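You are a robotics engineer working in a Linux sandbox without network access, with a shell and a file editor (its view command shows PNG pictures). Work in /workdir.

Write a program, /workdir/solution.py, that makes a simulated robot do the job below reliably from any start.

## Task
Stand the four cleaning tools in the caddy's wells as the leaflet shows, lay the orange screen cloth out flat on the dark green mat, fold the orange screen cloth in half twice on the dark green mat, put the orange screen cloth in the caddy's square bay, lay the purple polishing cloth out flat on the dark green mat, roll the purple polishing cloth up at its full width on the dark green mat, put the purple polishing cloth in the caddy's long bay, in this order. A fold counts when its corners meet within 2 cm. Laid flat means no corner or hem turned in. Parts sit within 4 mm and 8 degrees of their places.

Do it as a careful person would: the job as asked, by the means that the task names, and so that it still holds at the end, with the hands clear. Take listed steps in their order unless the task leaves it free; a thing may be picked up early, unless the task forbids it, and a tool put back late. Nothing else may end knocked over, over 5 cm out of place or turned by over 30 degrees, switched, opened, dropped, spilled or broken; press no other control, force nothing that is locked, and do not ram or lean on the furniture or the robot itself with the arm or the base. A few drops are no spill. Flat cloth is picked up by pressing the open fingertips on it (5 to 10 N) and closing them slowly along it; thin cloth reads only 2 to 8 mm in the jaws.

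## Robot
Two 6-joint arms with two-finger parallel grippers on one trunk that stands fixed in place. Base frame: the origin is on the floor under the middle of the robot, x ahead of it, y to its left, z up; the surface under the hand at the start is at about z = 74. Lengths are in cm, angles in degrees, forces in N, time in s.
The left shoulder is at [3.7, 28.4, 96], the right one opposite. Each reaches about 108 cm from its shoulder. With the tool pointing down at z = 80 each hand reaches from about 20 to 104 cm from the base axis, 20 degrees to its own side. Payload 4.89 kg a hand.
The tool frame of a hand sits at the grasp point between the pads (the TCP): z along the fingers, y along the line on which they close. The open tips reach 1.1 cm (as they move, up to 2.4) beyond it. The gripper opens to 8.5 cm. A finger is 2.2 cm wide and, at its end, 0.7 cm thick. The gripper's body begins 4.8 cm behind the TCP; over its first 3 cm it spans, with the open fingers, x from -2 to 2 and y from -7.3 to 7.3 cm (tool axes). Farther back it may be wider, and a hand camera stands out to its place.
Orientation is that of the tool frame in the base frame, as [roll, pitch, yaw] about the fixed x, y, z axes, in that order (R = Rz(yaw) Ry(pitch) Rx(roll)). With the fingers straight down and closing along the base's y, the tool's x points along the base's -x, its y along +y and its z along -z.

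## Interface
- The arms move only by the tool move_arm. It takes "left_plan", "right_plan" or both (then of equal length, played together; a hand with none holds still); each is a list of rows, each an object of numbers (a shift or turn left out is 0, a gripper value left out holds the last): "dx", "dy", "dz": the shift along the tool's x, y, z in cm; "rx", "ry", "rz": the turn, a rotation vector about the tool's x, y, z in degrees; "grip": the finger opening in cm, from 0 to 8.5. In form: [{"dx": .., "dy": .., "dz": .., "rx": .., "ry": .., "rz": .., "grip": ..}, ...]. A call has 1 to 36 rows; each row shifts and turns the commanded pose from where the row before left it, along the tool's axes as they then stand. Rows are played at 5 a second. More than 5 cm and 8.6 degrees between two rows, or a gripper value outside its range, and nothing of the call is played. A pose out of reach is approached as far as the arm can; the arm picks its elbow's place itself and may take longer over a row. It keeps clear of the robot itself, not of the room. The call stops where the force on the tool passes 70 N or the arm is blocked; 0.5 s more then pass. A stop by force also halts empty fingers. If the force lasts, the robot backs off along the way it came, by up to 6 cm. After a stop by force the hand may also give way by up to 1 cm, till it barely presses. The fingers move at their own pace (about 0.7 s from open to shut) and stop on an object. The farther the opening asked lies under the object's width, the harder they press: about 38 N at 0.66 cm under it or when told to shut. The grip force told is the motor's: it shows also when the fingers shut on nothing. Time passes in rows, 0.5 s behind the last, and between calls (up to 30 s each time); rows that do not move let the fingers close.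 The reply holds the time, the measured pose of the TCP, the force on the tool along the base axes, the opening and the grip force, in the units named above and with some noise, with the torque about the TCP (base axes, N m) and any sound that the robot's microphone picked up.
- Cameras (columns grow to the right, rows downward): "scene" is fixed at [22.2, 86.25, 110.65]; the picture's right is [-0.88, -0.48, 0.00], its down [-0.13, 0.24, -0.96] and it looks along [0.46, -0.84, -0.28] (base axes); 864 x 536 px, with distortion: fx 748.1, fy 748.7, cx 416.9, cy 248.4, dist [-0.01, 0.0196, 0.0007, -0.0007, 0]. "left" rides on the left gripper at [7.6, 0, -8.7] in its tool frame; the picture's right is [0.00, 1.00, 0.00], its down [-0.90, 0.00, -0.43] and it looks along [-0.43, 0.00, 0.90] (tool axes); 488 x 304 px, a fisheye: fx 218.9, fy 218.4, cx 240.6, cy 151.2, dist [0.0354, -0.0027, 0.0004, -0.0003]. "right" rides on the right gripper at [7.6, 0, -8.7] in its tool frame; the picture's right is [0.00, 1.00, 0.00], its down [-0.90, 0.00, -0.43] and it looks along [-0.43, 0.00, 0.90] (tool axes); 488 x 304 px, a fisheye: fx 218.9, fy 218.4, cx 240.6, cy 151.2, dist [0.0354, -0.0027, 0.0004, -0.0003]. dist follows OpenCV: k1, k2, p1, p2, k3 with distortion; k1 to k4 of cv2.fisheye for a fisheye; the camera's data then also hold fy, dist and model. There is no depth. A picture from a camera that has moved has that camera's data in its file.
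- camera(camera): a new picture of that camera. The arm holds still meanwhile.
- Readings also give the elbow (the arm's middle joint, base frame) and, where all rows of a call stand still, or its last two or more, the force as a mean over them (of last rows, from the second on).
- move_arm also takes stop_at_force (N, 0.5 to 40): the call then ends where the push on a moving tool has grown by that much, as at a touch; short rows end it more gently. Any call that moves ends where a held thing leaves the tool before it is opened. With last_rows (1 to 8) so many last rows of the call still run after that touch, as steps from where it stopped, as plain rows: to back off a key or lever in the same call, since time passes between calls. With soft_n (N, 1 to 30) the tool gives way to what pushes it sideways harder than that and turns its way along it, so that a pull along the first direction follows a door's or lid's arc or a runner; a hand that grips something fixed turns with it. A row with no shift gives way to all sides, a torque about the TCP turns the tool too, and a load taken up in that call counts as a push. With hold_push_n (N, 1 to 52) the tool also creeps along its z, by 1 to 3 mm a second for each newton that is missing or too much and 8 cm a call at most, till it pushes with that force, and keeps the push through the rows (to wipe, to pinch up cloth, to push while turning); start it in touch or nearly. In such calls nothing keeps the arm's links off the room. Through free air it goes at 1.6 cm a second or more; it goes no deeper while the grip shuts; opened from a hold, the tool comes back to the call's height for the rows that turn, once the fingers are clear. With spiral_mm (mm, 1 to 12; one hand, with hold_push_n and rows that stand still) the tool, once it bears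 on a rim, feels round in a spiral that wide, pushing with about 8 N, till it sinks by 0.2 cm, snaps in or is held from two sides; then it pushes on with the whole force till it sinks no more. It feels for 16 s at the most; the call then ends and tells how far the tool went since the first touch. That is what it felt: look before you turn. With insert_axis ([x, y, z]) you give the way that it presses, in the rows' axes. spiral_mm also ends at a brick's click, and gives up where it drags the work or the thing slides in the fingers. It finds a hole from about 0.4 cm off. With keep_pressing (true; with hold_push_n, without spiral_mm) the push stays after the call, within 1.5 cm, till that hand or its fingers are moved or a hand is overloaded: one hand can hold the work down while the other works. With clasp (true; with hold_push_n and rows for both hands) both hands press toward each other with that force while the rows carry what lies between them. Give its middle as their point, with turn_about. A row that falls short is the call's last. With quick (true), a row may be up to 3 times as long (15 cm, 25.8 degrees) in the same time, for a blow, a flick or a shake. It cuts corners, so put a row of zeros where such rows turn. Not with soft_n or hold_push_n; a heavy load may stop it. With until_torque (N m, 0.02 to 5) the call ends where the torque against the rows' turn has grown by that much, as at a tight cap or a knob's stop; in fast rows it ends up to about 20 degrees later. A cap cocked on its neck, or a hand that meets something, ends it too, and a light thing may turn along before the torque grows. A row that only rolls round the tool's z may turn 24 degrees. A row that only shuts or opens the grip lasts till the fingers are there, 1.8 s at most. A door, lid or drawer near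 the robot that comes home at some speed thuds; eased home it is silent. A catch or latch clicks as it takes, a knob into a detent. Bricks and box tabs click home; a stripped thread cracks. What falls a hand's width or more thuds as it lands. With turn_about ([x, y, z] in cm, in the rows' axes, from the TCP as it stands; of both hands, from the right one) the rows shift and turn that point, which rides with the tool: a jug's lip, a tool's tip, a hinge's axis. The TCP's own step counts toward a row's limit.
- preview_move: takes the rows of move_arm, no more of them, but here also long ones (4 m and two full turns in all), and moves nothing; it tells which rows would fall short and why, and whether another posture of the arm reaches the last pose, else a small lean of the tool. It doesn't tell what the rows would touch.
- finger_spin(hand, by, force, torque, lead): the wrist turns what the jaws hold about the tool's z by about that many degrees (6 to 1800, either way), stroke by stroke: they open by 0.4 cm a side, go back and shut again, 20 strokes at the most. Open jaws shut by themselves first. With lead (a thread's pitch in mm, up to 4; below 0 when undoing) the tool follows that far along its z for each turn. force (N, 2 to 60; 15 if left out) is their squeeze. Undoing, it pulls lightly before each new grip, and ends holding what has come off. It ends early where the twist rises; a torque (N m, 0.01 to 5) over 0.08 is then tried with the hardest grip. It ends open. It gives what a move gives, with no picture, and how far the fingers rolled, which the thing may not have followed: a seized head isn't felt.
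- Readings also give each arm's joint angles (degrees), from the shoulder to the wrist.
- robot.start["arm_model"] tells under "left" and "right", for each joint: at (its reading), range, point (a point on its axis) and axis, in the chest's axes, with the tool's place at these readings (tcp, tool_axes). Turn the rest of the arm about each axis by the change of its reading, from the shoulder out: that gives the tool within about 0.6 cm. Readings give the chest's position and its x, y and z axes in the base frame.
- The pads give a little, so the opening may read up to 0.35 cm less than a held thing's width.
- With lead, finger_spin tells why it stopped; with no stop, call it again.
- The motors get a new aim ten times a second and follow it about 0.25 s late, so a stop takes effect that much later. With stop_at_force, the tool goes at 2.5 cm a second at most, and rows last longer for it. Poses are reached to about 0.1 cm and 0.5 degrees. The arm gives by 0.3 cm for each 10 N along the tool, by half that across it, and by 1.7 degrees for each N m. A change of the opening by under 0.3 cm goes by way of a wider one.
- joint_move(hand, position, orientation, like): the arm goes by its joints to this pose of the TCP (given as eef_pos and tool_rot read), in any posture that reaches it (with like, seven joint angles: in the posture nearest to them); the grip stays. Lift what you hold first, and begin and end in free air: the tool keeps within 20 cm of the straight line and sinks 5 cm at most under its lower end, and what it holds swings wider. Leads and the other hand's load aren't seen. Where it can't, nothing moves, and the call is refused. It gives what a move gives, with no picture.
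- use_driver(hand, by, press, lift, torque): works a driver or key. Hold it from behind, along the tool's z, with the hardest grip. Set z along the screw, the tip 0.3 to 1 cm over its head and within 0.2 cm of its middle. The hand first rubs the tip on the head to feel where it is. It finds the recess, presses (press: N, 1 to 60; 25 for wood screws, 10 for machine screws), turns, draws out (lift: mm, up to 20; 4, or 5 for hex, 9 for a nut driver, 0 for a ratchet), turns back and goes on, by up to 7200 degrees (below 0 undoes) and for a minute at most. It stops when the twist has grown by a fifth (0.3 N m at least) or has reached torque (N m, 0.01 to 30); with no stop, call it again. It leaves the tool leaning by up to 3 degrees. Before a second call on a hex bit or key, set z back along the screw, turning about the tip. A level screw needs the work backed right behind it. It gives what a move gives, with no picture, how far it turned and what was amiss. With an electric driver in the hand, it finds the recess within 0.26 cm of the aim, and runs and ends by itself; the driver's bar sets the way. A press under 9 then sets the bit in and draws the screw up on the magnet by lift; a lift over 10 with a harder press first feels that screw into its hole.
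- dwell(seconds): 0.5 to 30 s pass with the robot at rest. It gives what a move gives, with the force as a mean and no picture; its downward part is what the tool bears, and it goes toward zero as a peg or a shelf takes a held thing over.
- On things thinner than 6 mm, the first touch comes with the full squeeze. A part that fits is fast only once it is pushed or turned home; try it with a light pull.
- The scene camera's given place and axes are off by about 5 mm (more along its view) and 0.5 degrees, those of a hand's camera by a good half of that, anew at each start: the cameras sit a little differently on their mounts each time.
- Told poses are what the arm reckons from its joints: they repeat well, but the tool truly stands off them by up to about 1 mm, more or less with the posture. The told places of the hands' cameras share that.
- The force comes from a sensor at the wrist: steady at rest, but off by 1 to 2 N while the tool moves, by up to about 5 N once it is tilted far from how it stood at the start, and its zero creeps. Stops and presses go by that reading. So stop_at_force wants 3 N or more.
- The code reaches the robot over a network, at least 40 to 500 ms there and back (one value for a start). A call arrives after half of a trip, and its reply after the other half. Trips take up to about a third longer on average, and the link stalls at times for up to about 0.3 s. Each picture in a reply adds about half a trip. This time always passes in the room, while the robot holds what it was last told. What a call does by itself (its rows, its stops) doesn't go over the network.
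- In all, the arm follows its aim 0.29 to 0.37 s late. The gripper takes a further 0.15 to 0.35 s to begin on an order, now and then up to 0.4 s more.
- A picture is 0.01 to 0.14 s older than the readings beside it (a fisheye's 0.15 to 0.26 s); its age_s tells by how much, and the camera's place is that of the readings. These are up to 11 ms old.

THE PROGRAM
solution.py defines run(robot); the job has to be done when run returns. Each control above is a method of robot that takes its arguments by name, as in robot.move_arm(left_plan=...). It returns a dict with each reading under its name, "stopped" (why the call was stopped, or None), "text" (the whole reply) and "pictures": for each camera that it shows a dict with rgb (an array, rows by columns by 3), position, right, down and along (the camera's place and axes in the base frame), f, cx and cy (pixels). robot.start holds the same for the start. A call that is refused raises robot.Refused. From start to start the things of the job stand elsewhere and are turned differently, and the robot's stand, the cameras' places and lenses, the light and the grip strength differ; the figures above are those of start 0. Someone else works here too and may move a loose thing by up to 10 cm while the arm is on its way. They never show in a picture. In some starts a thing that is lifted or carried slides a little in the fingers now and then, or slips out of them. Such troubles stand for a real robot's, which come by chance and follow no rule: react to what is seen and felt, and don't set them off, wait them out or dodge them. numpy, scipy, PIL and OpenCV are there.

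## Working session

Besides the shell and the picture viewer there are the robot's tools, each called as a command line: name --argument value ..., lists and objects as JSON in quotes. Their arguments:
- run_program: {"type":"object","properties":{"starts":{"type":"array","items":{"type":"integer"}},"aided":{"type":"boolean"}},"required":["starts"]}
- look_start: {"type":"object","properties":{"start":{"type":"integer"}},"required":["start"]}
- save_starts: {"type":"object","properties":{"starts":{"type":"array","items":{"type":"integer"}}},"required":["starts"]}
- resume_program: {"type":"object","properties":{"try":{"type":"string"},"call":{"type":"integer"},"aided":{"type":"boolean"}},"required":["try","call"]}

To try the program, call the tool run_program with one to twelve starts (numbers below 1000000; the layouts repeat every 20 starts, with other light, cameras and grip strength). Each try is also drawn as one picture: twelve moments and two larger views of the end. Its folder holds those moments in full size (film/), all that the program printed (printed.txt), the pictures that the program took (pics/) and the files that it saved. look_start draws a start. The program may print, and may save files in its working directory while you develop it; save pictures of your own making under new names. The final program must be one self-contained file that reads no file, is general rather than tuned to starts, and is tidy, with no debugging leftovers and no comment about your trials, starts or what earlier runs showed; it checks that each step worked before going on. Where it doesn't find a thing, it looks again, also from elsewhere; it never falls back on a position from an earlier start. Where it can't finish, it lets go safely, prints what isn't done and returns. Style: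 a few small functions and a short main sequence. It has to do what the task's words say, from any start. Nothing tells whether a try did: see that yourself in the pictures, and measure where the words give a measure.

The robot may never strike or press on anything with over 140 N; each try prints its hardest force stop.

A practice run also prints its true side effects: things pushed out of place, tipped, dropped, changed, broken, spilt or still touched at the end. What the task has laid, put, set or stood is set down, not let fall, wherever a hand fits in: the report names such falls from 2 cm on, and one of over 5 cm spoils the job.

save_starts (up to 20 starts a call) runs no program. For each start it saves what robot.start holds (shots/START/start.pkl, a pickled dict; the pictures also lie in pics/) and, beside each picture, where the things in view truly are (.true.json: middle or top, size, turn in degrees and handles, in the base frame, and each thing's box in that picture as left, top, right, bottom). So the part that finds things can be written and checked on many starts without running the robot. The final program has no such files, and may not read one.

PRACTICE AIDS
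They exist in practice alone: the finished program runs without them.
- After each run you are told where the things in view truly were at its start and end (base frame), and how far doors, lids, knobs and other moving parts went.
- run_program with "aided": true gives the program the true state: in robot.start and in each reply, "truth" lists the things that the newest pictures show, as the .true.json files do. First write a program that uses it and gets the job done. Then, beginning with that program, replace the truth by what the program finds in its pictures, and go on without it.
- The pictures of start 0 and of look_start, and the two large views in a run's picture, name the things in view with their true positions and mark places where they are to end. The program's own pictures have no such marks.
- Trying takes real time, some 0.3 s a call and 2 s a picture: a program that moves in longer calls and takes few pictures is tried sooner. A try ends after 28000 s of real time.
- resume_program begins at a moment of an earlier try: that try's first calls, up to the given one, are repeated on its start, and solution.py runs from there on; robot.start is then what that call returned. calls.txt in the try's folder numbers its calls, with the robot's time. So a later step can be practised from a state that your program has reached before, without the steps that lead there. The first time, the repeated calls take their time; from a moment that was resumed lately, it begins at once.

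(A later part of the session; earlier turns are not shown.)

```bash
cd /workdir && ls && ls src && wc -l src/* && cat b.sh && cat src/10_core.py
```

```text
al.py
b.sh
big.py
dev.py
ds.py
ds2.py
ed.py
ex.py
fake.py
fe.py
fl.py
hang.py
hd.py
lb.py
lg.sh
ly.py
mx.py
old
op.py
pics
pin.py
pk.py
runs
seq.py
seq2.py
shots
sm.py
solution.py
src
st.py
start0
t1.py
t2.py
t3.py
t5.py
t6.py
tip.py
tl.py
tr.py
two.sh
v
var.py
zc.py
10_core.py
20_view.py
30_caddy.py
40_tools.py
50_cloth.py
60_flat.py
70_fold.py
80_main.py
base0.py
dbg.py
main_f.py
main_p.py
main_q.py
main_r.py
main_t.py
state.py
  165 src/10_core.py
  179 src/20_view.py
  216 src/30_caddy.py
  303 src/40_tools.py
  150 src/50_cloth.py
  362 src/60_flat.py
  208 src/70_fold.py
   46 src/80_main.py
   33 src/base0.py
   71 src/dbg.py
    8 src/main_f.py
   21 src/main_p.py
   14 src/main_q.py
   10 src/main_r.py
    8 src/main_t.py
    3 src/state.py
 1797 total
cd /workdir; cat src/[0-9]*.py src/dbg.py src/${1:-main_t}.py src/state.py > solution.py; python3 -c "import ast;ast.parse(open('/workdir/solution.py').read())"
"""Packs the cleaning caddy: four tools in their wells, one cloth folded, one rolled.

Lengths are in cm and angles in degrees, in the robot's base frame unless said otherwise.
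"""
from collections import namedtuple
from itertools import permutations

import cv2
import numpy as np
from scipy import ndimage
from scipy.optimize import least_squares
from scipy.spatial.transform import Rotation

HANDS = ("left", "right")
SIDE = {"left": 1, "right": -1}
BASE = {"left": (6.0, 42.0), "right": (6.0, -42.0)}      # where each arm's first axis stands
TABLE = 74.0
TRAVEL = TABLE + 22          # a height of the TCP that clears all that stands on the table
TO_WALL = 76.0               # from the mat's middle to the wall on the right
ROOM = {"wall": -np.inf}     # that wall's y, once the mat is found
OPEN = 8.5
UP = np.array([0.0, 0.0, 1.0])
PATIENCE = 4000              # seconds after which a cloth that will not lie flat is given up
CHANCE = np.random.default_rng(0)           # varies repeated tries


class Failed(Exception):
    """A step could not be done."""


# ---------------------------------------------------------------- geometry

def unit(v):
    return np.asarray(v, float) / (np.linalg.norm(v) + 1e-9)


def dist(a, b):
    return np.linalg.norm(np.subtract(a, b), axis=-1)


def heading(angle):
    return np.array([np.cos(np.radians(angle)), np.sin(np.radians(angle))])


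def bearing(v):
    return np.degrees(np.arctan2(v[1], v[0]))


def wrap(angle, period=360):
    return (angle + period / 2) % period - period / 2


def turned(xy, angle):
    c, s = heading(angle)
    return np.asarray(xy, float) @ np.array([[c, s], [-s, c]])


def at(xy, z):
    """Points of the plane, lifted to the height z."""
    xy = np.asarray(xy, float)[..., :2]
    return np.concatenate([xy, np.broadcast_to(z, xy.shape[:-1])[..., None]], -1)


# ---------------------------------------------------------------- arms

DOWN = Rotation.from_euler("y", 180, degrees=True)
Pose = namedtuple("Pose", "pos rot grip", defaults=(None, None, None))


def leaning(towards, angle):
    """The turn that tips what is upright towards a level direction."""
    return Rotation.from_rotvec(np.cross(UP, at(unit(towards), 0)) * angle, degrees=True)


def facing(yaw=0.0, lean=0.0):
    """Fingers down and camera looking along yaw, the wrist leaning that way by lean."""
    return leaning(heading(yaw), lean) * Rotation.from_euler("z", yaw, degrees=True) * DOWN


def lean_and_yaw(rot):
    q = (rot * DOWN.inv()).as_quat()
    yaw = wrap(2 * np.degrees(np.arctan2(q[2], q[3])))
    return np.append((rot * facing(yaw).inv()).as_rotvec(degrees=True), yaw)


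class Rig:
    """The robot, moved by poses in the base frame."""

    def __init__(self, robot):
        self.robot, self.state, self.settled, self.caddy = robot, robot.start, False, None
        self.mount = {hand: np.zeros(6) for hand in HANDS}
        self.asked = {hand: self.width(hand) if self.state[hand + "_grip_force"] < 5 else 0.0 for hand in HANDS}

    def pos(self, hand):
        return np.array(self.state[hand + "_eef_pos"], float)

    def rot(self, hand):
        return Rotation.from_euler("xyz", self.state[hand + "_tool_rot"], degrees=True)

    def width(self, hand):
        return self.state[hand + "_grip_width"]

    def force(self, hand):
        return np.array(self.state.get(hand + "_mean force", self.state[hand + "_contact_force"]), float)

    def settle(self):
        if not self.settled:
            self.state, self.settled = self.robot.dwell(seconds=0.5), True

    def look(self, hand):
        self.settle()
        picture = self.robot.camera(camera=hand)["pictures"][hand]
        return View(picture, self.mount[hand], Pose(self.pos(hand), self.rot(hand), self.width(hand)))

    def rows(self, paths, speed):
        """Rows that take the hands through their poses in step; a wrist never turns round the back."""
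        now = {h: (self.pos(h), lean_and_yaw(self.rot(h)), self.asked[h]) for h in paths}
        rows = {h: [] for h in paths}
        for poses in zip(*paths.values()):
            goal = {h: (now[h][0] if p.pos is None else np.asarray(p.pos, float),
                        now[h][1] if p.rot is None else lean_and_yaw(p.rot),
                        now[h][2] if p.grip is None else p.grip) for h, p in zip(paths, poses)}
            count = int(max(max(dist(now[h][0], goal[h][0]) * 5 / speed,
                                (dist(now[h][1][:3], goal[h][1][:3]) + abs(now[h][1][3] - goal[h][1][3])) / 8.5)
                            for h in paths)) + 1
            for h in paths:
                places, angles, grips = (np.linspace(a, b, count + 1) for a, b in zip(now[h], goal[h]))
                rots = [Rotation.from_rotvec(a[:3], degrees=True) * facing(a[3]) for a in angles]
                for i in range(count):
                    back = rots[i].inv()
                    step = [*back.apply(places[i + 1] - places[i]), *(back * rots[i + 1]).as_rotvec(degrees=True),
                            np.clip(grips[i + 1], 0, OPEN)]
                    rows[h].append(dict(zip(("dx", "dy", "dz", "rx", "ry", "rz", "grip"), map(float, step))))
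            now = goal
        return rows

    def play(self, rows, **options):
        """Plays rows for the named hands. Tells why it stopped, if it did."""
        for first in range(0, len(next(iter(rows.values()))), 36):
            part = {h: r[first:first + 36] for h, r in rows.items()}
            self.state = self.robot.move_arm(**{h + "_plan": r for h, r in part.items()}, **options)
            self.settled = False
            self.asked.update({h: row["grip"] for h in part for row in part[h] if "grip" in row})
            if self.state["stopped"]:
                break
        return self.state["stopped"]

    def move(self, paths, speed=24.0, **options):
        """Takes each named hand through its pose or list of poses. Tells why it didn't get there, if it didn't."""
        paths = {h: [p] if isinstance(p, Pose) else p for h, p in paths.items()}
        stopped = self.play(self.rows(paths, speed), **options)
        short = not options and any(p[-1].pos is not None and dist(p[-1].pos, self.pos(h)) > 2 for h, p in paths.items())
        if short: log('   SHORT', self.state['clock'], [(p[-1].pos, self.pos(h)) for h, p in paths.items()])  #DEV
        return stopped or ("fell short" if short else None)

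    def grip(self, hands, opening, rows, **options):
        """Brings the fingers of one hand, or of several, to an opening over so many rows."""
        hands = [hands] if hands in HANDS else hands
        return self.play({h: [{"grip": float(g)} for g in np.linspace(min(self.width(h), OPEN), opening, rows + 1)[1:]]
                          for h in hands}, **options)

    def still(self, hand, rows, **options):
        return self.play({hand: [{}] * rows}, **options)
```

```bash
cd /workdir && cat src/70_fold.py src/80_main.py src/main_f.py src/dbg.py; cat ed.py; cat t1.py
```

```text
# ---------------------------------------------------------------- folding and rolling

HALF = ORANGE.size[0] / 2


def box_of(points):
    """The corners, anticlockwise from the far right one, of the rectangle that an outline follows."""
    yaw = wrap(cv2.minAreaRect(points.astype(np.float32))[2], 90)
    low, high = np.percentile(turned(points, -yaw), [4, 96], axis=0)
    return turned((low + high) / 2 + ROUND * (high - low) / 2, yaw)


def extent(box):
    """How far a box reaches away from the robot, and across."""
    return np.array([dist(box[1], box[2]), dist(box[0], box[1])])


def folded_to(points, size, slack):
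    """Whether the outline is a full rectangle of that size, with no layer sticking out by more than slack."""
    box = box_of(points)
    excess = extent(box) - size
    return excess.min() > -1.2 and excess.max() < slack and gaps(points, box).max() < slack + 0.5


def is_packet(points):
    return folded_to(points, (HALF, HALF), FOLD_SLACK[0])


def is_roll(points):
    thickness, width = extent(box_of(points))
    return thickness < 8.2 and abs(width - PURPLE.size[1] - 1) < 3.2


def withdraw(rig, hands, opening, mat):
    """Opens the fingers as they rise, and draws them back out of the cloth."""
    if max(fingertip(rig, h)[2] for h in hands) > TABLE + 5:
        return put_down(rig, hands, mat)
    rig.move({h: [Pose(rig.pos(h) + UP * opening * 0.35, grip=opening), Pose(), Pose(),
                  Pose(rig.pos(h) + UP * opening * 0.5 + rig.rot(h).apply([0, 0, -3.5]))] for h in hands}, speed=6)
    lift_off(rig, hands, 8)


def fold_over(rig, side, target, shares, least):
    """Sweeps a side of the cloth into the fingers, at some shares of its length, and brings it onto the opposite side."""
    def grips_on(edge, shift, lean=0.0):
        return {h: across(edge[0] + share * (edge[1] - edge[0]) + out * shift, out, lean) for h, share in shares.items()}

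    out, hem, way = outward(side), VAR['hem'], dist(side.mean(0), target.mean(0))
    if pinch(rig, grips_on(side, (0.8 - hem) / 2, 8 * least), hem + 0.8, out) and holds(rig, shares, least):
        starts = {h: fingertip(rig, h)[:2] for h in shares}
        arc = ((0, 1.5), (0.15, 0.2 * way), (0.4, 0.33 * way), (0.6, 0.33 * way), (0.95, 0.16 * way), (1, 1.0))
        return carry(rig, [{h: Grip(at(starts[h] + (g.place - starts[h]) * s, TABLE + height), g.yaw, -out * 48 * s)
                            for h, g in grips_on(target[::-1], hem - 0.2).items()} for s, height in arc], speed=8)


def first_fold(rig, corners, mat):
    """Lays the flat cloth's far half on the near one."""
    sides = sides_of(corners)
    if VAR['ridge']:
        crease = (sides[0][::-1] + sides[2]) / 2
        grips = pair_of_grips(*crease + np.outer([3.5, -3.5], unit(crease[1] - crease[0])))
        if pinch(rig, grips, 3.4):
            way = ((0, 14.5), (-15, 13.5), (-6, 9.5), (0, 5), (2, 1.0))
            carry(rig, [raised(shifted(grips, outward(sides[0]) * x), height) for x, height in way], speed=10)
        return withdraw(rig, HANDS, 3, mat)
    done = fold_over(rig, sides[0], sides[2], {"left": 0.88, "right": 0.12}, 0.12)
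    withdraw(rig, HANDS, 3, mat)
    snap(rig, ORANGE, 'set')  #DEV
    if done:
        out = outward(sides[2])
        pat(rig, pair_of_grips(*sides[2] - out + np.outer([2, -2], turned(out, 90))), out * 4, 0.7)


def second_fold(rig, corners, mat):
    """Lays the halved cloth's right half on the left one."""
    sides = sides_of(corners)
    done, out = fold_over(rig, sides[3], sides[1], {"left": 0.38}, 0.3), outward(sides[1])
    withdraw(rig, ["left"], 3, mat)
    snap(rig, ORANGE, 'set')  #DEV
    for along in (4.5, 1.1) if done else ():
        pat(rig, {"left": across(corners[2] - out * 0.5 - turned(out, 90) * along, out)}, out * 4, 1.0)
        snap(rig, ORANGE, 'pat')  #DEV


def fold_twice(rig, points, mat):
    """Folds the flat cloth in half and in half again. Gives the packet's outline, or None if it is untidy."""
    size = ORANGE.size
    for fold, halved in ((first_fold, (HALF, 2 * HALF)), (second_fold, (HALF, HALF))):
        for _ in range(3):
            fold(rig, np.array([sharp_corner(points, corner) for corner in box_of(points)]), mat)
            points = find_cloth(rig, ORANGE, mat, middle_of(points))
            say(rig, 'ACT', 'folded', extent(box_of(points)), gaps(points, box_of(points)), tfold(rig))  #DEV
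            if not folded_to(points, size, 2.5):
                break
        if not folded_to(points, halved, FOLD_SLACK[0]):
            return None
        size = halved
    return points


def swing(rig, grips, shift, tilt, rest, peak=0.35):
    """Carries what the hands have pinched over the cloth, tipping the wrists that way. Tells whether it is still held."""
    starts, length = {h: fingertip(rig, h)[:2] for h in grips}, np.linalg.norm(shift)
    return carry(rig, [{h: Grip(at(starts[h] + shift * s, TABLE + rest + peak * length * max(np.sin(np.pi * s), 0) ** 0.7), g.yaw,
                                np.multiply(g.lean, 1 - s) + unit(shift) * tilt * s) for h, g in grips.items()}
                       for s in (0.05, 0.15, 0.3, 0.5, 0.7, 0.85, 0.95, 1)], speed=10)


def roll_ends(rig, rear, out):
    """Looks down with both hands. Gives their grips on the roll's far side, and the cloth's length from there."""
    rig.move({h: tips_at(h, at(g.place - out * 5, TABLE + 13), g.yaw)._replace(grip=8) for h, g in rear.items()})
    grips, lengths = dict(rear), []
    for hand, grip in rear.items():
        view = rig.look(hand)
        seen = within(Frame(grip.place, bearing(out)), view.patch(largest(view.colour(*PURPLE.colour))))
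        along = seen[abs(seen[:, 1]) < 2.5, 0]
        near, far = np.percentile(along, [0.5, 99.5]) if len(along) else (0, 0)
        grips[hand] = grip._replace(place=grip.place + out * far)
        lengths.append(far - near)
    say(rig, 'ends', np.array(lengths), np.array([g.place[0] for g in grips.values()]))  #DEV
    return grips, max(lengths)


def roll_up(rig, points, mat):
    """Turns the far hem in, then turns the roll over and over towards the robot. Gives its outline, or None."""
    box = box_of(points)
    out, rolled = outward(box[:2]), 0.0
    rear = pair_of_grips(*box[:2].mean(0) + np.outer([7.1, -7.1], turned(out, 90)))
    for _ in range(11):
        inset, opening = (1.6, 4.4) if rolled > 2 else (2.1, 3.8)
        grips = {h: Grip(g.place - out * inset, g.yaw, out * min(rolled / 14, 1) * 8) for h, g in rear.items()}
        if pinch(rig, grips, opening):
            if rolled > 15:
                rig.move({h: Pose(rig.pos(h) + at(out * 2, 0.4)) for h in HANDS}, speed=6)
            shift = np.interp(np.mean([rig.width(h) for h in HANDS]), [0.3, 0.6], [7.5, 5]) if rolled > 2 else 4.2
            swing(rig, grips, -out * min(shift, 5.5 + rolled / 8), 56, 1.5 + rolled / 25)
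        withdraw(rig, HANDS, 2.5 + rolled / 25, mat)
        snap(rig, PURPLE, 'flip')  #DEV
        rear, length = roll_ends(rig, rear, out)
        rolled = PURPLE.size[0] - length
        if length < 8 or rear["left"].place[0] < mat.centre[0] - 9:
            break
    points = find_cloth(rig, PURPLE, mat, mat.centre)
    say(rig, 'ACT', 'rolled', extent(box_of(points)))  #DEV
    return points if is_roll(points) else None


# ---------------------------------------------------------------- putting the cloths in the caddy

def standing_tools(caddy):
    return np.vstack([tool_balls(tool, standing(placed(caddy, tool.well), FLOOR)) for tool in TOOLS])


def ease(path, caddy):
    """How well the right hand gets through some stations over the caddy."""
    poses = [tips_at("right", *grip)._replace(grip=4.0) for grip in path]
    forced = max(dist(lean_and_yaw(pose.rot)[:2], turned(grip.lean, 90)) for pose, grip in zip(poses, path))
    room = min(clearance(pose, standing_tools(caddy)) for pose in poses)
    return min(room, 1.5) - forced / 10 - abs(path[0].yaw) / 200 - 9 * (abs(path[0].yaw) > 145)


def in_bay(rig, cloth, caddy, bay, mat):
    """The cloth's outline in the bay's own frame, if all of it lies in the bay."""
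    frame = Frame(placed(caddy, bay.middle), caddy.yaw)
    points, _ = spot_cloth(look_down(rig, "right", frame.centre, 40), cloth, mat, FLOOR + 1.5)
    say(rig, 'ACT', 'bay', *(() if points is None else (abs(within(frame, points)).max(0), extent(box_of(within(frame, points))), gaps(points, box_of(points)))), tfold(rig))  #DEV
    if points is not None and (abs(within(frame, points)) < np.divide(bay.size, 2) + 0.6).all():
        return within(frame, points)


def trail_in(rig, grip, opening, way, out, path, caddy, bay, turns):
    """Takes the cloth near one end with the right hand and lays it in a bay, its loose end first."""
    def stations(yaw, ahead, middle):
        return [Grip(at(middle + ahead * along, FLOOR + height), wrap(yaw + bearing(ahead) - bearing(out)), ahead * tilt)
                for along, height, tilt in path]

    def merit(yaw, turn):
        return ease(stations(yaw, heading(caddy.yaw + turn), placed(caddy, bay.middle)), caddy) - max(abs(yaw) - 110, 0) / 20

    yaw, turn = max(((wrap(grip.yaw + flip), turn) for flip in (0, 180) for turn in turns), key=lambda option: merit(*option))
    if pinch(rig, {"right": grip._replace(yaw=yaw)}, opening, way):
        start, height = fingertip(rig, "right")[:2], path[0][1]
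        up = [Grip(at(start, FLOOR + 2), yaw), Grip(at(start - out * height / 5, FLOOR + height), yaw)]
        down = stations(yaw, heading(caddy.yaw + turn), placed(caddy, bay.middle))
        if carry(rig, [{"right": g} for g in up + down[:1]], speed=12):
            snap(rig, ORANGE if bay is SQUARE_BAY else PURPLE, 'over')  #DEV
            carry(rig, [{"right": g} for g in down], speed=7)


def stow_packet(rig, points, caddy, mat):
    """Takes the folded cloth by its last crease and draws it over the rim into the square bay. Tells whether it lies there."""
    crease = sides_of(box_of(points))[3]
    out, path = outward(crease), ((-11, 27, 0), (-11, 13, 0), (-5, 11.5, 0), (1.2, 7, 0), (3.8, 3.5, 0), (4.9, 1.0, 0))
    trail_in(rig, across(crease.mean(0) - out * 1.4, out, 4), 4.4, out, out, path, caddy, SQUARE_BAY, (0, 180))
    withdraw(rig, ["right"], 3, mat)
    points = in_bay(rig, ORANGE, caddy, SQUARE_BAY, mat)
    return points is not None and is_packet(points)


def stow_roll(rig, points, caddy, mat):
    """Takes the roll near one end and lays it along the long bay. Tells whether it lies there."""
    box = box_of(points)
    out, path = unit(box[0] - box[1]), ((-9, 37, -20), (-9, 23, -20), (-4, 17.5, -20), (6.5, 7.7, -15), (10, 0.8, 0))
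    trail_in(rig, Grip(box.mean(0) + out * 9.5, bearing(out)), OPEN, (0, 0), out, path, caddy, LONG_BAY, (90, -90))
    withdraw(rig, ["right"], 5, mat)
    snap(rig, PURPLE, 'set')  #DEV
    points = in_bay(rig, PURPLE, caddy, LONG_BAY, mat)
    return points is not None and is_roll(points)


# ---------------------------------------------------------------- the job

def pack_cloth(rig, cloth, near, shape, in_shape, stow, mat):
    """Lays a cloth flat, gives it its shape and stows it; starts afresh if it comes out untidy."""
    for _ in range(6):
        points = shape(rig, lay_flat(rig, cloth, mat, near), mat)
        near = mat.centre
        for _ in range(3):
            if points is None or not in_shape(points) or abs(within(mat, points.mean(0))).max() > MAT_HALF:
                break
            park(rig, "left", mat)
            rig.caddy = find_caddy(rig, rig.caddy.centre)
            if stow(rig, points, rig.caddy, mat):
                say(rig, 'STOWED')  #DEV
                return
            points = find_cloth(rig, cloth, mat, mat.centre)
            near = middle_of(points)
    raise Failed(f"the {cloth.name} would not stay tidy")


def clear_hands(rig, mat):
    if mat:
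        put_down(rig, HANDS, mat)
    travel(rig, {h: reachable(h, at(rig.pos(h), max(rig.pos(h)[2], TRAVEL)), rig.rot(h)) for h in HANDS})


def run(robot):
    rig, mat = Rig(robot), None
    to_do = ["standing the tools in their wells", "folding and stowing the orange cloth", "rolling and stowing the purple cloth"]
    try:
        mat, views = survey(rig)
        park(rig, "left", mat)
        rig.caddy = stand_tools(rig, mat, find_caddy(rig, mat.centre + [3, -47]), views)
        after_tools(rig, mat)  #DEV
        to_do.pop(0)
        pack_cloth(rig, ORANGE, mat.centre + [-7, 33], fold_twice, is_packet, stow_packet, mat)
        to_do.pop(0)
        pack_cloth(rig, PURPLE, mat.centre + [16, 32], roll_up, is_roll, stow_roll, mat)
        say(rig, 'DONE')  #DEV
        print("The caddy is packed.")
    except (Failed, robot.Refused) as trouble:
        say(rig, 'Failed:', trouble)  #DEV
        print(f"Stopped, because {trouble}. Not done: {'; '.join(to_do)}.")
    clear_hands(rig, mat)
PATIENCE=1300; FOLD_SLACK[0]=3
def after_tools(rig,mat):
    k=which(rig.caddy); VAR.update(ridge=k%2,off=k//2%2,rub=(4,7)[k//4%2]); say(rig,'TOOLS',k,VAR)
    pickle.dump((rig.mount,tuple(mat),tuple(rig.caddy)),open('state.pkl','wb'))
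_lf=lay_flat
def lay_flat(rig,*a):
    P=_lf(rig,*a); say(rig,'FLAT'); return P
main=job

# ---- DEV ONLY
import time, pickle, json
_T0=time.time()
def log(*a):
    with open('log.txt','a') as o: print(*a,file=o)
_move,_look=Rig.play,Rig.look
def _m(self,rows,**o):
    r=_move(self,rows,**o)
    if r and 'as much as was asked' not in r: log('   STOP',self.state['clock'],r)
    for l in self.state['text'].split('\n'):
        if not l.startswith(('clock','left_','right_','chest','left joints','right joints','stopped','stops so far')): log('   TXT',self.state['clock'],l[:250])
    return r
Rig.play=_m
_N=[0]
def _l(self,hand):
    if hand!="scene": self.settle()
    r=self.robot.camera(camera=hand); p=r['pictures'][hand]
    if r.get('truth'):
        self.truth=getattr(self,'truth',{}); self.truth.update({t['name']:t for t in r['truth']})
    import sys
    f=sys._getframe(1); names=[]
    while f and len(names)<4:
        if not f.f_code.co_name.startswith('<'): names.append(f.f_code.co_name)
        f=f.f_back
    with open('looks.jsonl','a') as o:
        o.write(json.dumps(dict(n=_N[0],cloth=getattr(self,'cloth',''),hand=hand,clock=self.state['clock'],by=names,position=[float(x) for x in p['position']],mount=[float(x) for x in self.mount.get(hand,[])],width=self.state.get(hand+'_grip_width'),pos=self.state.get(hand+'_eef_pos'),rot=self.state.get(hand+'_tool_rot'),truth=r.get('truth')))+'\n')
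    _N[0]+=1
    return View(p,self.mount[hand],Pose(self.pos(hand),self.rot(hand),self.width(hand))) if hand!='scene' else None
Rig.look=_l
def say(rig,*a):
    log(f"[{rig.state['clock']:.0f}s/{time.time()-_T0:.0f} p{_N[0]}]",*[np.round(x,2).tolist() if isinstance(x,(np.ndarray,float)) else x for x in a])
def init_truth(rig):
    rig.truth={t['name']:t for t in rig.robot.start.get('truth',[])}
def terr(rig,name,p):
    t=getattr(rig,'truth',{}).get(name)
    return '' if not t else f"true-est {np.round(np.array(t['centre'][:2])-p[:2],2)} z {t.get('foot_top_z')} tilt {t.get('tilt')}"
def tcloth(rig,c):
    t=getattr(rig,'truth',{}).get(c.name)
    if not t: return ''
    K=np.array(t['own_corners']); return f"T {np.round(dist(K,np.roll(K,1,0)),1)} top {t['top_z']-74:.1f} open {t['lies_open']}"
job=run
def run(robot):
    try: main(robot)
    except Exception:
        import traceback; log('CRASH',traceback.format_exc())
LIMIT=[9999]
STATE={}
FOLD_SLACK=[1.5]
SNAPS=[True]
def snap(rig,c,tag=''):
    if not SNAPS[0]: return
    rig.cloth=c.name; rig.settle(); rig.look('scene'); t=getattr(rig,'truth',{}).get(c.name)
    say(rig,'SNAP',tag,*((np.array(t['own_corners']),t['top_z']) if t else ()),[rig.width(h) for h in HANDS])
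def tfold(rig):
    t=getattr(rig,'truth',{}).get(ORANGE.name)
    if not t: return ''
    K=np.array(t['own_corners']); D=np.sort(dist(K[:,None],K)[np.triu_indices(4,1)]); return f"TF {np.round(D,1)} top {t['top_z']-74:.1f}"
def resume(robot,k):
    rig=Rig(robot); m,mat,cad=STATE[k]; rig.mount={h:np.array(v) for h,v in m.items()}; mat=Frame(np.array(mat[0]),mat[1]); rig.table_edge=mat.centre[0]-21.5
    return rig,mat,Frame(np.array(cad[0]),cad[1])
VAR={'hem':3.4,'off':0,'ridge':0,'rub':4}
def peek(rig,c,tag,hands=HANDS):
    if not SNAPS[0]: return
    snap(rig,c,tag)
    for h in hands: rig.look(h); say(rig,'PEEK',tag)
CAD=[(68.2,-45,48),(79.8,-43.9,26),(73.5,-53.9,-83),(65,-50.5,-11),(78.3,-47,3),(81.5,-47.1,-174),(56.6,-46.6,-126),(61,-35.4,-109),(62.7,-36.7,-172),(72.6,-38.5,42),(77.5,-52,75),(78.9,-41,-127),(73.7,-50.7,-88),(70.4,-39.9,13),(67,-48.9,-104),(67,-50.6,-172),(59.9,-47.3,106),(67.1,-54,70),(72.4,-34.1,-95),(57.8,-54,-96)]
def which(caddy): return int(np.argmin(dist(np.array(CAD)*[1,1,.3],[*caddy.centre,caddy.yaw*.3])))
def thang(rig,c):
    t=getattr(rig,'truth',{}).get(c.name)
    return np.sort(fingertip(rig,'left')[2]-np.array(t['own_corners'])[:,2]) if t else ''
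import re
def sub(f,a,b,n=1):
    f='/workdir/src/'+f+'.py'; s=open(f).read(); assert a in s,(f,a); open(f,'w').write(s.replace(a,b) if n==0 else s.replace(a,b,n))
def fn(f,name,new):
    f='/workdir/src/'+f+'.py'; s=open(f).read(); m=re.search(r'^def '+name+r'\(.*?(?=\n\n\n|\n*\Z)',s,re.S|re.M); assert m,name
    open(f,'w').write(s[:m.start()]+new.strip('\n')+s[m.end():] if new else s[:m.start()]+s[m.end()+3:])
from dev import *
from fake import Fake
import itertools
S=lib('solution.py'); S.log=lambda *a:print(*a[2:4],end=' | ') if a[1] in('ACT','tail') or 'SHORT' in a[0] else 0
S.snap=S.peek=lambda *a:0; S.FOLD_SLACK[0]=99
def new(k):
    rig,mat,cad=S.resume(Fake(),k); rig.caddy=cad; return rig,mat,cad
def sp(rig): print('reach',round(min(S.spare_reach(h,p,r) for h,p,r,g in rig.robot.trace),1),'t',round(rig.robot.t))
L=looks('runs/013_start8'); rig,mat,cad=new(8); it=iter([35,37,37,39,39,39,39,41,42,43,46,47,48,48,48]+[48]*50)
S.Rig.look=lambda self,h: None if h=='scene' else view(S,L[next(it)])
P=S.lay_flat(rig,S.ORANGE,mat,mat.centre+[-7,30]); sp(rig)
L=looks('runs/030_start10'); it=iter([40]*9); rig,mat,cad=new(8); Q=S.spot_cloth(rig.look('left'),S.ORANGE,S.Frame(np.array([55,0]),0))[0]
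for k in range(3): S.repair(rig,Q,S.spread_corners(Q,S.ORANGE.size),k,S.ORANGE,mat)
S.unroll(rig,S.flaw_grips(rig,Q[:1],S.heading(45),mat),2,S.heading(45)); sp(rig)
L=looks('runs/030_start11')
for r in (0,1):
    S.VAR['ridge']=r; it=iter([43,56,65,65,65]); rig,mat,cad=new(11); P=S.fold_twice(rig,S.spot_cloth(rig.look('left'),S.ORANGE,mat)[0],mat); sp(rig)
S.stow_packet(rig,P,cad,mat); S.stow_roll(rig,P,cad,mat); S.fetch(rig,P-P.mean(0)+S.placed(cad,S.SQUARE_BAY.middle),mat); S.clear_hands(rig,mat); sp(rig)
L=looks('runs/013_start0'); it=iter([52]*60); rig,mat,cad=new(0)
S.roll_up(rig,S.find_cloth(rig,S.PURPLE,mat,mat.centre),mat); sp(rig)
```

```bash
cd /workdir && cat src/20_view.py src/30_caddy.py
```

```text
# ---------------------------------------------------------------- pictures

WOOD = np.array([200.0, 178.0, 122.0])      # pictures are balanced so that the table has this colour


def tip_reach(opening):
    """How far the fingertips reach beyond the TCP."""
    return np.interp(opening, [0, 2, 4, 6, 8.5], [2.4, 2.35, 2.15, 1.8, 1.1])


def sample(image, pixels):
    """The image's values at sub-pixel places; zero outside it."""
    pixels = np.asarray(pixels, np.float32)
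    flat = pixels.reshape(-1, 2)
    padded = np.resize(flat, (len(flat) // 1024 + 1, 1024, 2))
    values = cv2.remap(image.astype(np.float32), padded, None, cv2.INTER_LINEAR)
    return values.reshape(-1, *image.shape[2:])[:len(flat)].reshape(pixels.shape[:-1] + image.shape[2:])


def grown(mask, radius):
    """The mask widened by so many pixels, or narrowed if that is negative."""
    disc = cv2.getStructuringElement(cv2.MORPH_ELLIPSE, (2 * int(abs(radius)) + 1,) * 2)
    return (cv2.dilate if radius > 0 else cv2.erode)(mask.astype(np.uint8), disc) > 0


def largest(mask):
    labels, count = ndimage.label(mask)
    return labels == 1 + np.argmax(np.bincount(labels.ravel())[1:]) if count else mask


class View:
    """A picture of a hand's camera; mount is the camera's shift and turn from its told place."""

    def __init__(self, picture, mount, hand_pose):
        self.picture, self.hand_pose = picture, hand_pose
        self.centre = np.array([picture["cx"], picture["cy"]])
        self.focal = np.array([picture["f"], picture["fy"]])
        self.remount(mount)
        self.free = self.unhidden()
        self.balance(np.ones(3))
        wood = self.colour(45, 13, 0.2, 0.6, 0.3)
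        if wood.sum() > 1500:
            self.balance(WOOD / np.median(self.rgb[wood], 0))

    def remount(self, mount):
        axes = np.array([self.picture[k] for k in ("right", "down", "along")], float)
        self.eye = np.array(self.picture["position"], float) + mount[:3] @ axes
        self.axes = Rotation.from_rotvec(mount[3:], degrees=True).as_matrix() @ axes

    def balance(self, gains):
        self.rgb = (self.picture["rgb"] * gains).astype(np.float32)
        hsv = cv2.cvtColor(cv2.GaussianBlur(self.rgb, (0, 0), 0.6) / 255, cv2.COLOR_RGB2HSV)
        self.hue, self.sat, self.val = cv2.split(hsv)

    def colour(self, hue, spread, min_sat, max_sat=1.0, min_val=0.06, max_val=9.0):
        return (self.free & (abs(wrap(self.hue - hue)) <= spread) & (self.sat >= min_sat) & (self.sat <= max_sat)
                & (self.val >= min_val) & (self.val <= max_val))

    def unhidden(self):
        """Where the picture shows the room, not the gripper or the lens's rim."""
        pos, rot, opening = self.hand_pose
        gap, tip = opening / 2 - 0.1, tip_reach(opening) + 0.1
        hidden = np.zeros(self.picture["rgb"].shape[:2], np.uint8)
        finger = [(1.25, gap, tip), (1.25, gap + 1.5, tip), (1.25, gap, tip - 4), (1.25, gap + 1.9, tip - 4)]
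        links = [(1.7, gap, tip - 3.8), (1.7, gap + 3.3, tip - 4.2), (2.1, 0.6, -7), (2.1, gap + 3.6, -8)]
        body = [(3.2, 0, -5.7), (3.2, 4, -5.7), (1, 0, -5.7), (1, 4, -5.7), (4, 0, -9), (4, 4, -9)]
        for part in (finger, links, body):
            for side in (1, -1):
                corners = np.vstack([np.multiply(part, (1, side, 1)), np.multiply(part, (-1, side, 1))])
                outline = cv2.convexHull(self.pixels(pos + rot.apply(corners)).astype(np.int32))
                cv2.fillConvexPoly(hidden, outline, 1)
        rows, columns = np.indices(hidden.shape)
        return (hidden == 0) & (np.hypot(columns - self.centre[0], rows - self.centre[1]) < 1.12 * self.focal[0])

    def bent(self, angle):
        return angle * np.polyval([*self.picture["dist"][3::-1], 1.0], angle * angle)

    def pixels(self, points):
        q = (np.asarray(points, float) - self.eye) @ self.axes.T
        off = np.hypot(q[..., 0], q[..., 1]) + 1e-9
        return self.centre + self.focal * q[..., :2] * (self.bent(np.arctan2(off, q[..., 2])) / off)[..., None]

    def rays(self, pixels):
        q = (np.asarray(pixels, float) - self.centre) / self.focal
        off = np.linalg.norm(q, axis=-1) + 1e-9
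        angles = np.linspace(0, 1.6, 400)
        angle = np.interp(off, self.bent(angles), angles)
        return at(q * (np.sin(angle) / off)[..., None], np.cos(angle)) @ self.axes

    def on_plane(self, pixels, z=TABLE):
        rays = self.rays(pixels)
        return self.eye[:2] + rays[..., :2] * ((z - self.eye[2]) / np.minimum(rays[..., 2], -0.05))[..., None]

    def patch(self, mask, z=TABLE):
        """The places, at the height z, of a mask's pixels."""
        return self.on_plane(np.argwhere(mask)[:, ::-1], z)

    def across(self, points, normals, reach):
        """Lines of pixels, four to a pixel, through level edges and along their normals."""
        middle = self.pixels(points)
        along = self.pixels(points + at(turned(normals, 90), 0) * 0.1) - middle
        out = turned(along, 90) / np.linalg.norm(along, axis=-1, keepdims=True)
        out *= np.sign(np.sum(out * (self.pixels(points + at(normals, 0) * 0.1) - middle), -1, keepdims=True))
        return middle[:, None] + out[:, None] * np.linspace(-reach, reach, 8 * reach + 1)[:, None]


# ---------------------------------------------------------------- the mat and the cameras' mounts

Frame = namedtuple("Frame", "centre yaw")


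def placed(frame, xy):
    return frame.centre + turned(xy, frame.yaw)


def within(frame, xy):
    return turned(np.asarray(xy)[..., :2] - frame.centre, -frame.yaw)


def green(view):
    return view.colour(145, 40, 0.17, 0.7, 0.08, 0.6)


def wooden(view):
    return view.colour(43, 10, 0.25, 0.6, 0.3)


def outline(size, step):
    """Points round a rectangle, with their outward normals."""
    points, normals = [], []
    for normal in np.array([(1, 0), (0, 1), (-1, 0), (0, -1)]):
        half = abs(normal[::-1] @ size) / 2 - 0.6
        for s in np.arange(-half, half, step):
            points.append(normal * size / 2 + normal[::-1] * s)
            normals.append(normal)
    return np.array(points), np.array(normals, float)


def spot_mat(view):
    """The mat's rough frame and size, or None if this view doesn't show all of it."""
    points = view.patch(largest(grown(grown(green(view), -2), 2)))
    if len(points) < 3000:
        return None
    centre, size, yaw = cv2.minAreaRect(points.astype(np.float32))
    size = np.array(size if abs(wrap(yaw, 180)) < 45 else size[::-1])
    return (Frame(np.array(centre), wrap(yaw, 90)), size) if 35 < size.min() and size.max() < 42 else None


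def mat_edge(view, mat, size):
    """Pixels on the border between mat and table."""
    points, normals = outline(size, 0.5)
    lines = view.across(at(placed(mat, points), TABLE), turned(normals, mat.yaw), 12)
    red = sample(view.rgb[..., 0], lines)
    dark, light = red[:, :12].mean(1, keepdims=True), red[:, -12:].mean(1, keepdims=True)
    share = np.clip(((light - red) / (light - dark + 1e-3) - 0.3) / 0.4, 0, 1).mean(1, keepdims=True)
    is_mat, is_wood = sample(green(view), lines), sample(wooden(view), lines)
    clean = (is_mat[:, :12].mean(1) > 0.8) & (is_wood[:, -12:].mean(1) > 0.8) & ((is_mat + is_wood).mean(1) > 0.8)
    return (lines[:, 0] + share * (lines[:, -1] - lines[:, 0]))[clean]


def calibrate(views, mat, size):
    """The mounts with which the mat's edges agree in the views of both hands, and the mat's frame and size."""
    shots = [(k, view, mat_edge(view, mat, size + 0.8)) for k, hand in enumerate(HANDS) for view in views[hand]]

    def misses(p):
        mounts, glare, frame, extent = p[:12].reshape(2, 6), p[12:14], Frame(p[14:16], p[16]), p[17:]
        result = [0.2 * p[:14]]
        for k, view, edge in shots:
            view.remount(mounts[k])
            points = at(view.on_plane(edge), TABLE)
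            pixel = dist(points, view.eye) / view.focal[0]
            result.append((abs(within(frame, points)) - extent / 2).max(1) + glare[k] * pixel)
        return np.concatenate(result)

    fit = least_squares(misses, [0] * 14 + [*mat.centre, mat.yaw, *size], loss="soft_l1", f_scale=0.05).x
    misses(fit)
    return dict(zip(HANDS, fit[:12].reshape(2, 6))), Frame(fit[14:16], fit[16]), fit[17:]


# ---------------------------------------------------------------- finding the caddy and the tools

CADDY_SIZE = np.array([25.9, 30.7])         # over the middles of its rims
RIM, WELL_RIM, FLOOR = TABLE + 2.7, TABLE + 3.4, TABLE + 0.4
DIVIDERS = [((4.55, -14.5), (4.55, 14.5)), ((-12.2, 2.55), (3.8, 2.55))]
Bay = namedtuple("Bay", "middle size")
SQUARE_BAY, LONG_BAY = Bay((-4.2, -6.4), (17.2, 17.6)), Bay((8.75, 0.0), (8.1, 30.4))

# A tool's parts are turned shapes: a colour and (height, radius) pairs. It is held at the height hold.
Tool = namedtuple("Tool", "name colour parts hold width well")
TOOLS = [                                   # in the leaflet's order, with the wells that it shows
    Tool("swab tube", (218, 18, 0.3, 1.0, 0.2),
         [("white", [(0, 1.25), (7, 1.25)]), ("own", [(7, 1.32), (8.3, 1.32), (8.5, 1.15)])],
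         7.3, 2.65, (-6.2, 5.4)),
    Tool("screen cleaner bottle", (179, 17, 0.35, 1.0, 0.18),
         [("own", [(0, 1.55), (0.4, 1.75), (3.6, 1.75)]), ("white", [(3.6, 1.77), (7.8, 1.77)]),
          ("own", [(7.8, 1.75), (8.3, 1.7), (9.2, 1.05), (9.5, 1.0)]), ("white", [(9.5, 1.1), (12.4, 1.1)])],
         8.3, 3.5, (-10.0, 12.4)),
    Tool("keyboard brush", (47, 6, 0.6, 1.0, 0.25),
         [("own", [(0, 0.8), (0.3, 0.87), (7.2, 0.87)]), ("metal", [(7.2, 0.87), (8.7, 0.87)]),
          ("dark", [(8.7, 0.9), (11.4, 1.18), (12.1, 0.8)])],
         10.8, 2.3, (2.0, 5.4)),
    Tool("air blower", (10, 7, 0.6, 1.0, 0.15),
         [("own", [(0, 1.5), (0.7, 1.9), (2, 2.2), (3.5, 2.28), (5, 2.15), (6.3, 1.85), (7.4, 1.35), (8, 0.8)]),
          ("dark", [(8, 0.62), (12.6, 0.3)])],
         8.2, 3.9, (-2.0, 11.8)),
]
Stance = namedtuple("Stance", "foot axis")


def climb(score, start, steps, rounds=6):
    """The arguments near start for which score is highest, and that score."""
    best, steps = np.array(start, float), np.array(steps, float)
    top = score(best)
    for _ in range(rounds):
        for _ in range(8):
            before = top
            for step in np.vstack([np.diag(steps), -np.diag(steps)]):
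                value = score(best + step)
                if value > top:
                    best, top = best + step, value
            if top == before:
                break
        steps /= 2
    return best, top


def grid(centre, half, step):
    marks = np.arange(-half, half + step / 2, step)
    return np.asarray(centre)[:2] + np.stack(np.meshgrid(marks, marks, indexing="ij"), -1)


def rim_marks():
    points, normals = outline(CADDY_SIZE, 0.7)
    inner = [np.linspace(a, b, int(dist(a, b) / 0.4)) for a, b in DIVIDERS]
    across = [np.tile(turned(unit(line[-1] - line[0]), 90), (len(line), 1)) for line in inner]
    return np.vstack([points, *inner]), np.vstack([normals, *across])


def fit_rims(view, caddy):
    """The caddy's frame fitted to the bright lines of its rims, and the share of them that was found."""
    points, normals = rim_marks()
    for reach in (12, 8, 6):
        lines = view.across(at(placed(caddy, points), RIM), turned(normals, caddy.yaw), reach)
        ridge = -ndimage.gaussian_filter1d(sample(view.rgb[..., 2], lines), 4.5, 1, order=2)[:, 12:-12]
        seen = sample(view.free, lines).min(1) > 0.9
        good = seen & (ridge.max(1) > 0.1)
        if good.sum() < 40:
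            return caddy, 0.0
        found = view.on_plane(lines[np.arange(len(lines)), ridge.argmax(1) + 12][good], RIM)
        fit = least_squares(lambda p: np.sum((within(Frame(p[:2], p[2]), found) - points[good]) * normals[good], 1),
                            [*caddy.centre, caddy.yaw], loss="cauchy", f_scale=reach ** 2 / 500)
        caddy = Frame(fit.x[:2], wrap(fit.x[2]))
    return caddy, np.sum(abs(fit.fun) < 0.13) / seen.sum()


def spot_caddy(view, near):
    """The caddy's frame, if the view shows it within some 20 cm of a place."""
    places = grid(near, 45, 0.5)
    greyness = view.colour(0, 180, 0, 0.2, 0.12, 0.8) * 1.0 - wooden(view)
    greyness = sample(greyness, view.pixels(at(places, RIM - 0.5)))
    guesses = []
    for yaw in range(0, 180, 3):
        beyond = (abs(turned(grid((0, 0), 23, 0.5), -yaw)) - CADDY_SIZE / 2).max(-1)
        pattern = np.select([beyond < 0.2, beyond < 2.5], [1.0, -1.5]).astype(np.float32)
        _, score, _, (column, row) = cv2.minMaxLoc(cv2.matchTemplate(greyness, pattern, cv2.TM_CCORR))
        guesses.append((score, Frame(places[row + 46, column + 46], yaw)))
    guess = max(guesses, key=lambda g: g[0])[1]
    caddy, share = max((fit_rims(view, Frame(guess.centre, guess.yaw + turn)) for turn in (0, 180)), key=lambda f: f[1])
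    return caddy if share > 0.6 else None


def rings(profile, stance):
    side = unit(np.cross(stance.axis, [0.36, 0.48, 0.8]))
    ring = heading(np.arange(0, 360, 15)).T @ [side, np.cross(stance.axis, side)]
    return np.vstack([stance.foot + height * stance.axis + radius * ring for height, radius in profile])


def length(tool):
    return tool.parts[-1][1][-1][0]


class Likeness:
    """Tells how well a tool in a given stance explains the colours round one place in some views."""

    def __init__(self, tool, views, place):
        self.tool, self.crops = tool, []
        for view in views:
            middle, half = view.pixels(place), int(11 * view.focal[0] / max(dist(place, view.eye), 16))
            zoom = 70 / half
            pixels = middle + grid((0, 0), 70, 1)[..., ::-1] / zoom
            kinds = {"own": view.colour(*tool.colour), "white": view.colour(0, 180, 0, 0.25, 0.5),
                     "dark": view.colour(0, 180, 0, 0.35, 0, 0.4) & ~green(view),
                     "metal": view.free & ~green(view) & ~wooden(view), "free": view.free}
            self.crops.append((view, middle, zoom, {kind: sample(mask, pixels) for kind, mask in kinds.items()}))

    def __call__(self, stance):
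        shared, either, plain, plain_area = 0.0, 1.0, 0.0, 1.0
        for view, middle, zoom, masks in self.crops:
            eye_height = (view.eye - stance.foot) @ stance.axis
            own = np.zeros(masks["own"].shape, np.uint8)
            for kind, profile in sorted(self.tool.parts, key=lambda part: -abs(part[1][0][0] - eye_height)):
                corners = (view.pixels(rings(profile, stance)) - middle) * zoom + 70
                hull = cv2.convexHull((corners * 16).astype(np.int32))
                cv2.fillConvexPoly(own, hull, int(kind == "own"), shift=4)
                if kind != "own":
                    part = cv2.fillConvexPoly(np.zeros_like(own), hull, 1, shift=4) > 0
                    plain, plain_area = plain + masks[kind][part].sum(), plain_area + masks["free"][part].sum()
            both = masks["own"][own > 0].sum()
            shared, either = shared + both, either + masks["free"][own > 0].sum() + masks["own"].sum() - both
        return 0.9 * shared / either + 0.1 * plain / plain_area


def standing(xy, z=TABLE):
    return Stance(at(xy, z), UP)


def girth(tool):
    return max(radius for _, radius in tool.parts[0][1])


def lying(tool, xy, direction):
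    """The stance of a tool on its side, with the middle of its coloured part over xy."""
    axis = at(heading(direction), 0)
    return Stance(at(xy, TABLE + girth(tool)) - axis * colour_height(tool), axis)


def colour_height(tool):
    return np.mean([[p[0][0], p[-1][0]] for kind, p in tool.parts if kind == "own"][-1])


def blobs(view, tool):
    """The middles of the largest patches of a tool's colour."""
    _, _, stats, middles = cv2.connectedComponentsWithStats(view.colour(*tool.colour).astype(np.uint8))
    return [middles[k] for k in np.argsort(-stats[:, 4])[1:4] if stats[k, 4] >= 12]


def spot_standing(tool, views):
    """The likeliest stance of a tool upright on the table, and how well it fits."""
    guesses = [view.on_plane(blob, TABLE + colour_height(tool)) for view in views for blob in blobs(view, tool)]
    tests = [(Likeness(tool, views, at(xy, TABLE + 6)), xy) for xy in guesses]
    if not tests:
        return None, 0.0
    likeness, xy = max(tests, key=lambda test: test[0](standing(test[1])))
    xy, score = climb(lambda p: likeness(standing(p)), xy, [0.5, 0.5], 5)
    return standing(xy), score


def spot_lying(tool, views):
    """The likeliest stance of a tool on its side, and how well it fits."""
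    fits = [(None, 0.0)]
    for xy in [view.on_plane(blob, TABLE + girth(tool)) for view in views for blob in blobs(view, tool)]:
        likeness = Likeness(tool, views, at(xy, TABLE + 1))
        direction = max(range(0, 360, 20), key=lambda d: likeness(lying(tool, xy, d)))
        if likeness(lying(tool, xy, direction)) > 0.2:
            for way in (direction, direction + 180):
                best, score = climb(lambda p: likeness(lying(tool, p[:2], p[2])), [*xy, way], [0.4, 0.4, 8], 4)
                fits.append((lying(tool, best[:2], best[2]), score))
    return max(fits, key=lambda fit: fit[1])


def spot_tool(tool, views):
    """A tool's stance, upright or fallen, or None."""
    stance, score = spot_standing(tool, views)
    if score < 0.7:
        stance, score = max((stance, score + 0.05), spot_lying(tool, views), key=lambda fit: fit[1])
    return stance if score > 0.4 else None


def above(tool, height):
    """The tool without what lies under a height."""
    kind, profile = tool.parts[0]
    cut = [(height, np.interp(height, *zip(*profile)))] + [ring for ring in profile if ring[0] > height]
    return tool._replace(parts=[(kind, cut), *tool.parts[1:]])


def crispness(tool, views, stance):
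    """How sharply the colours change across the outline of the tool's two upper parts."""
    total = 0.0
    for view in views:
        for _, profile in tool.parts[-2:]:
            hull = cv2.convexHull(view.pixels(rings(profile, stance)).astype(np.float32))[:, 0]
            sides = np.roll(hull, -1, 0) - hull
            lengths = np.linalg.norm(sides, axis=1) + 1e-6
            points = hull + np.linspace(0.1, 0.9, 5)[:, None, None] * sides
            out = turned(sides, 90) / lengths[:, None]
            change = dist(sample(view.rgb, points + out), sample(view.rgb, points - out))
            total += np.sum(np.sqrt(change + 10) * sample(view.free, points) * lengths) / lengths.sum()
    return total


def sharpened(tool, views, stance):
    xy, _ = climb(lambda p: crispness(tool, views, standing(p, stance.foot[2])), stance.foot[:2], [0.06, 0.06], 3)
    return standing(xy, stance.foot[2])
```

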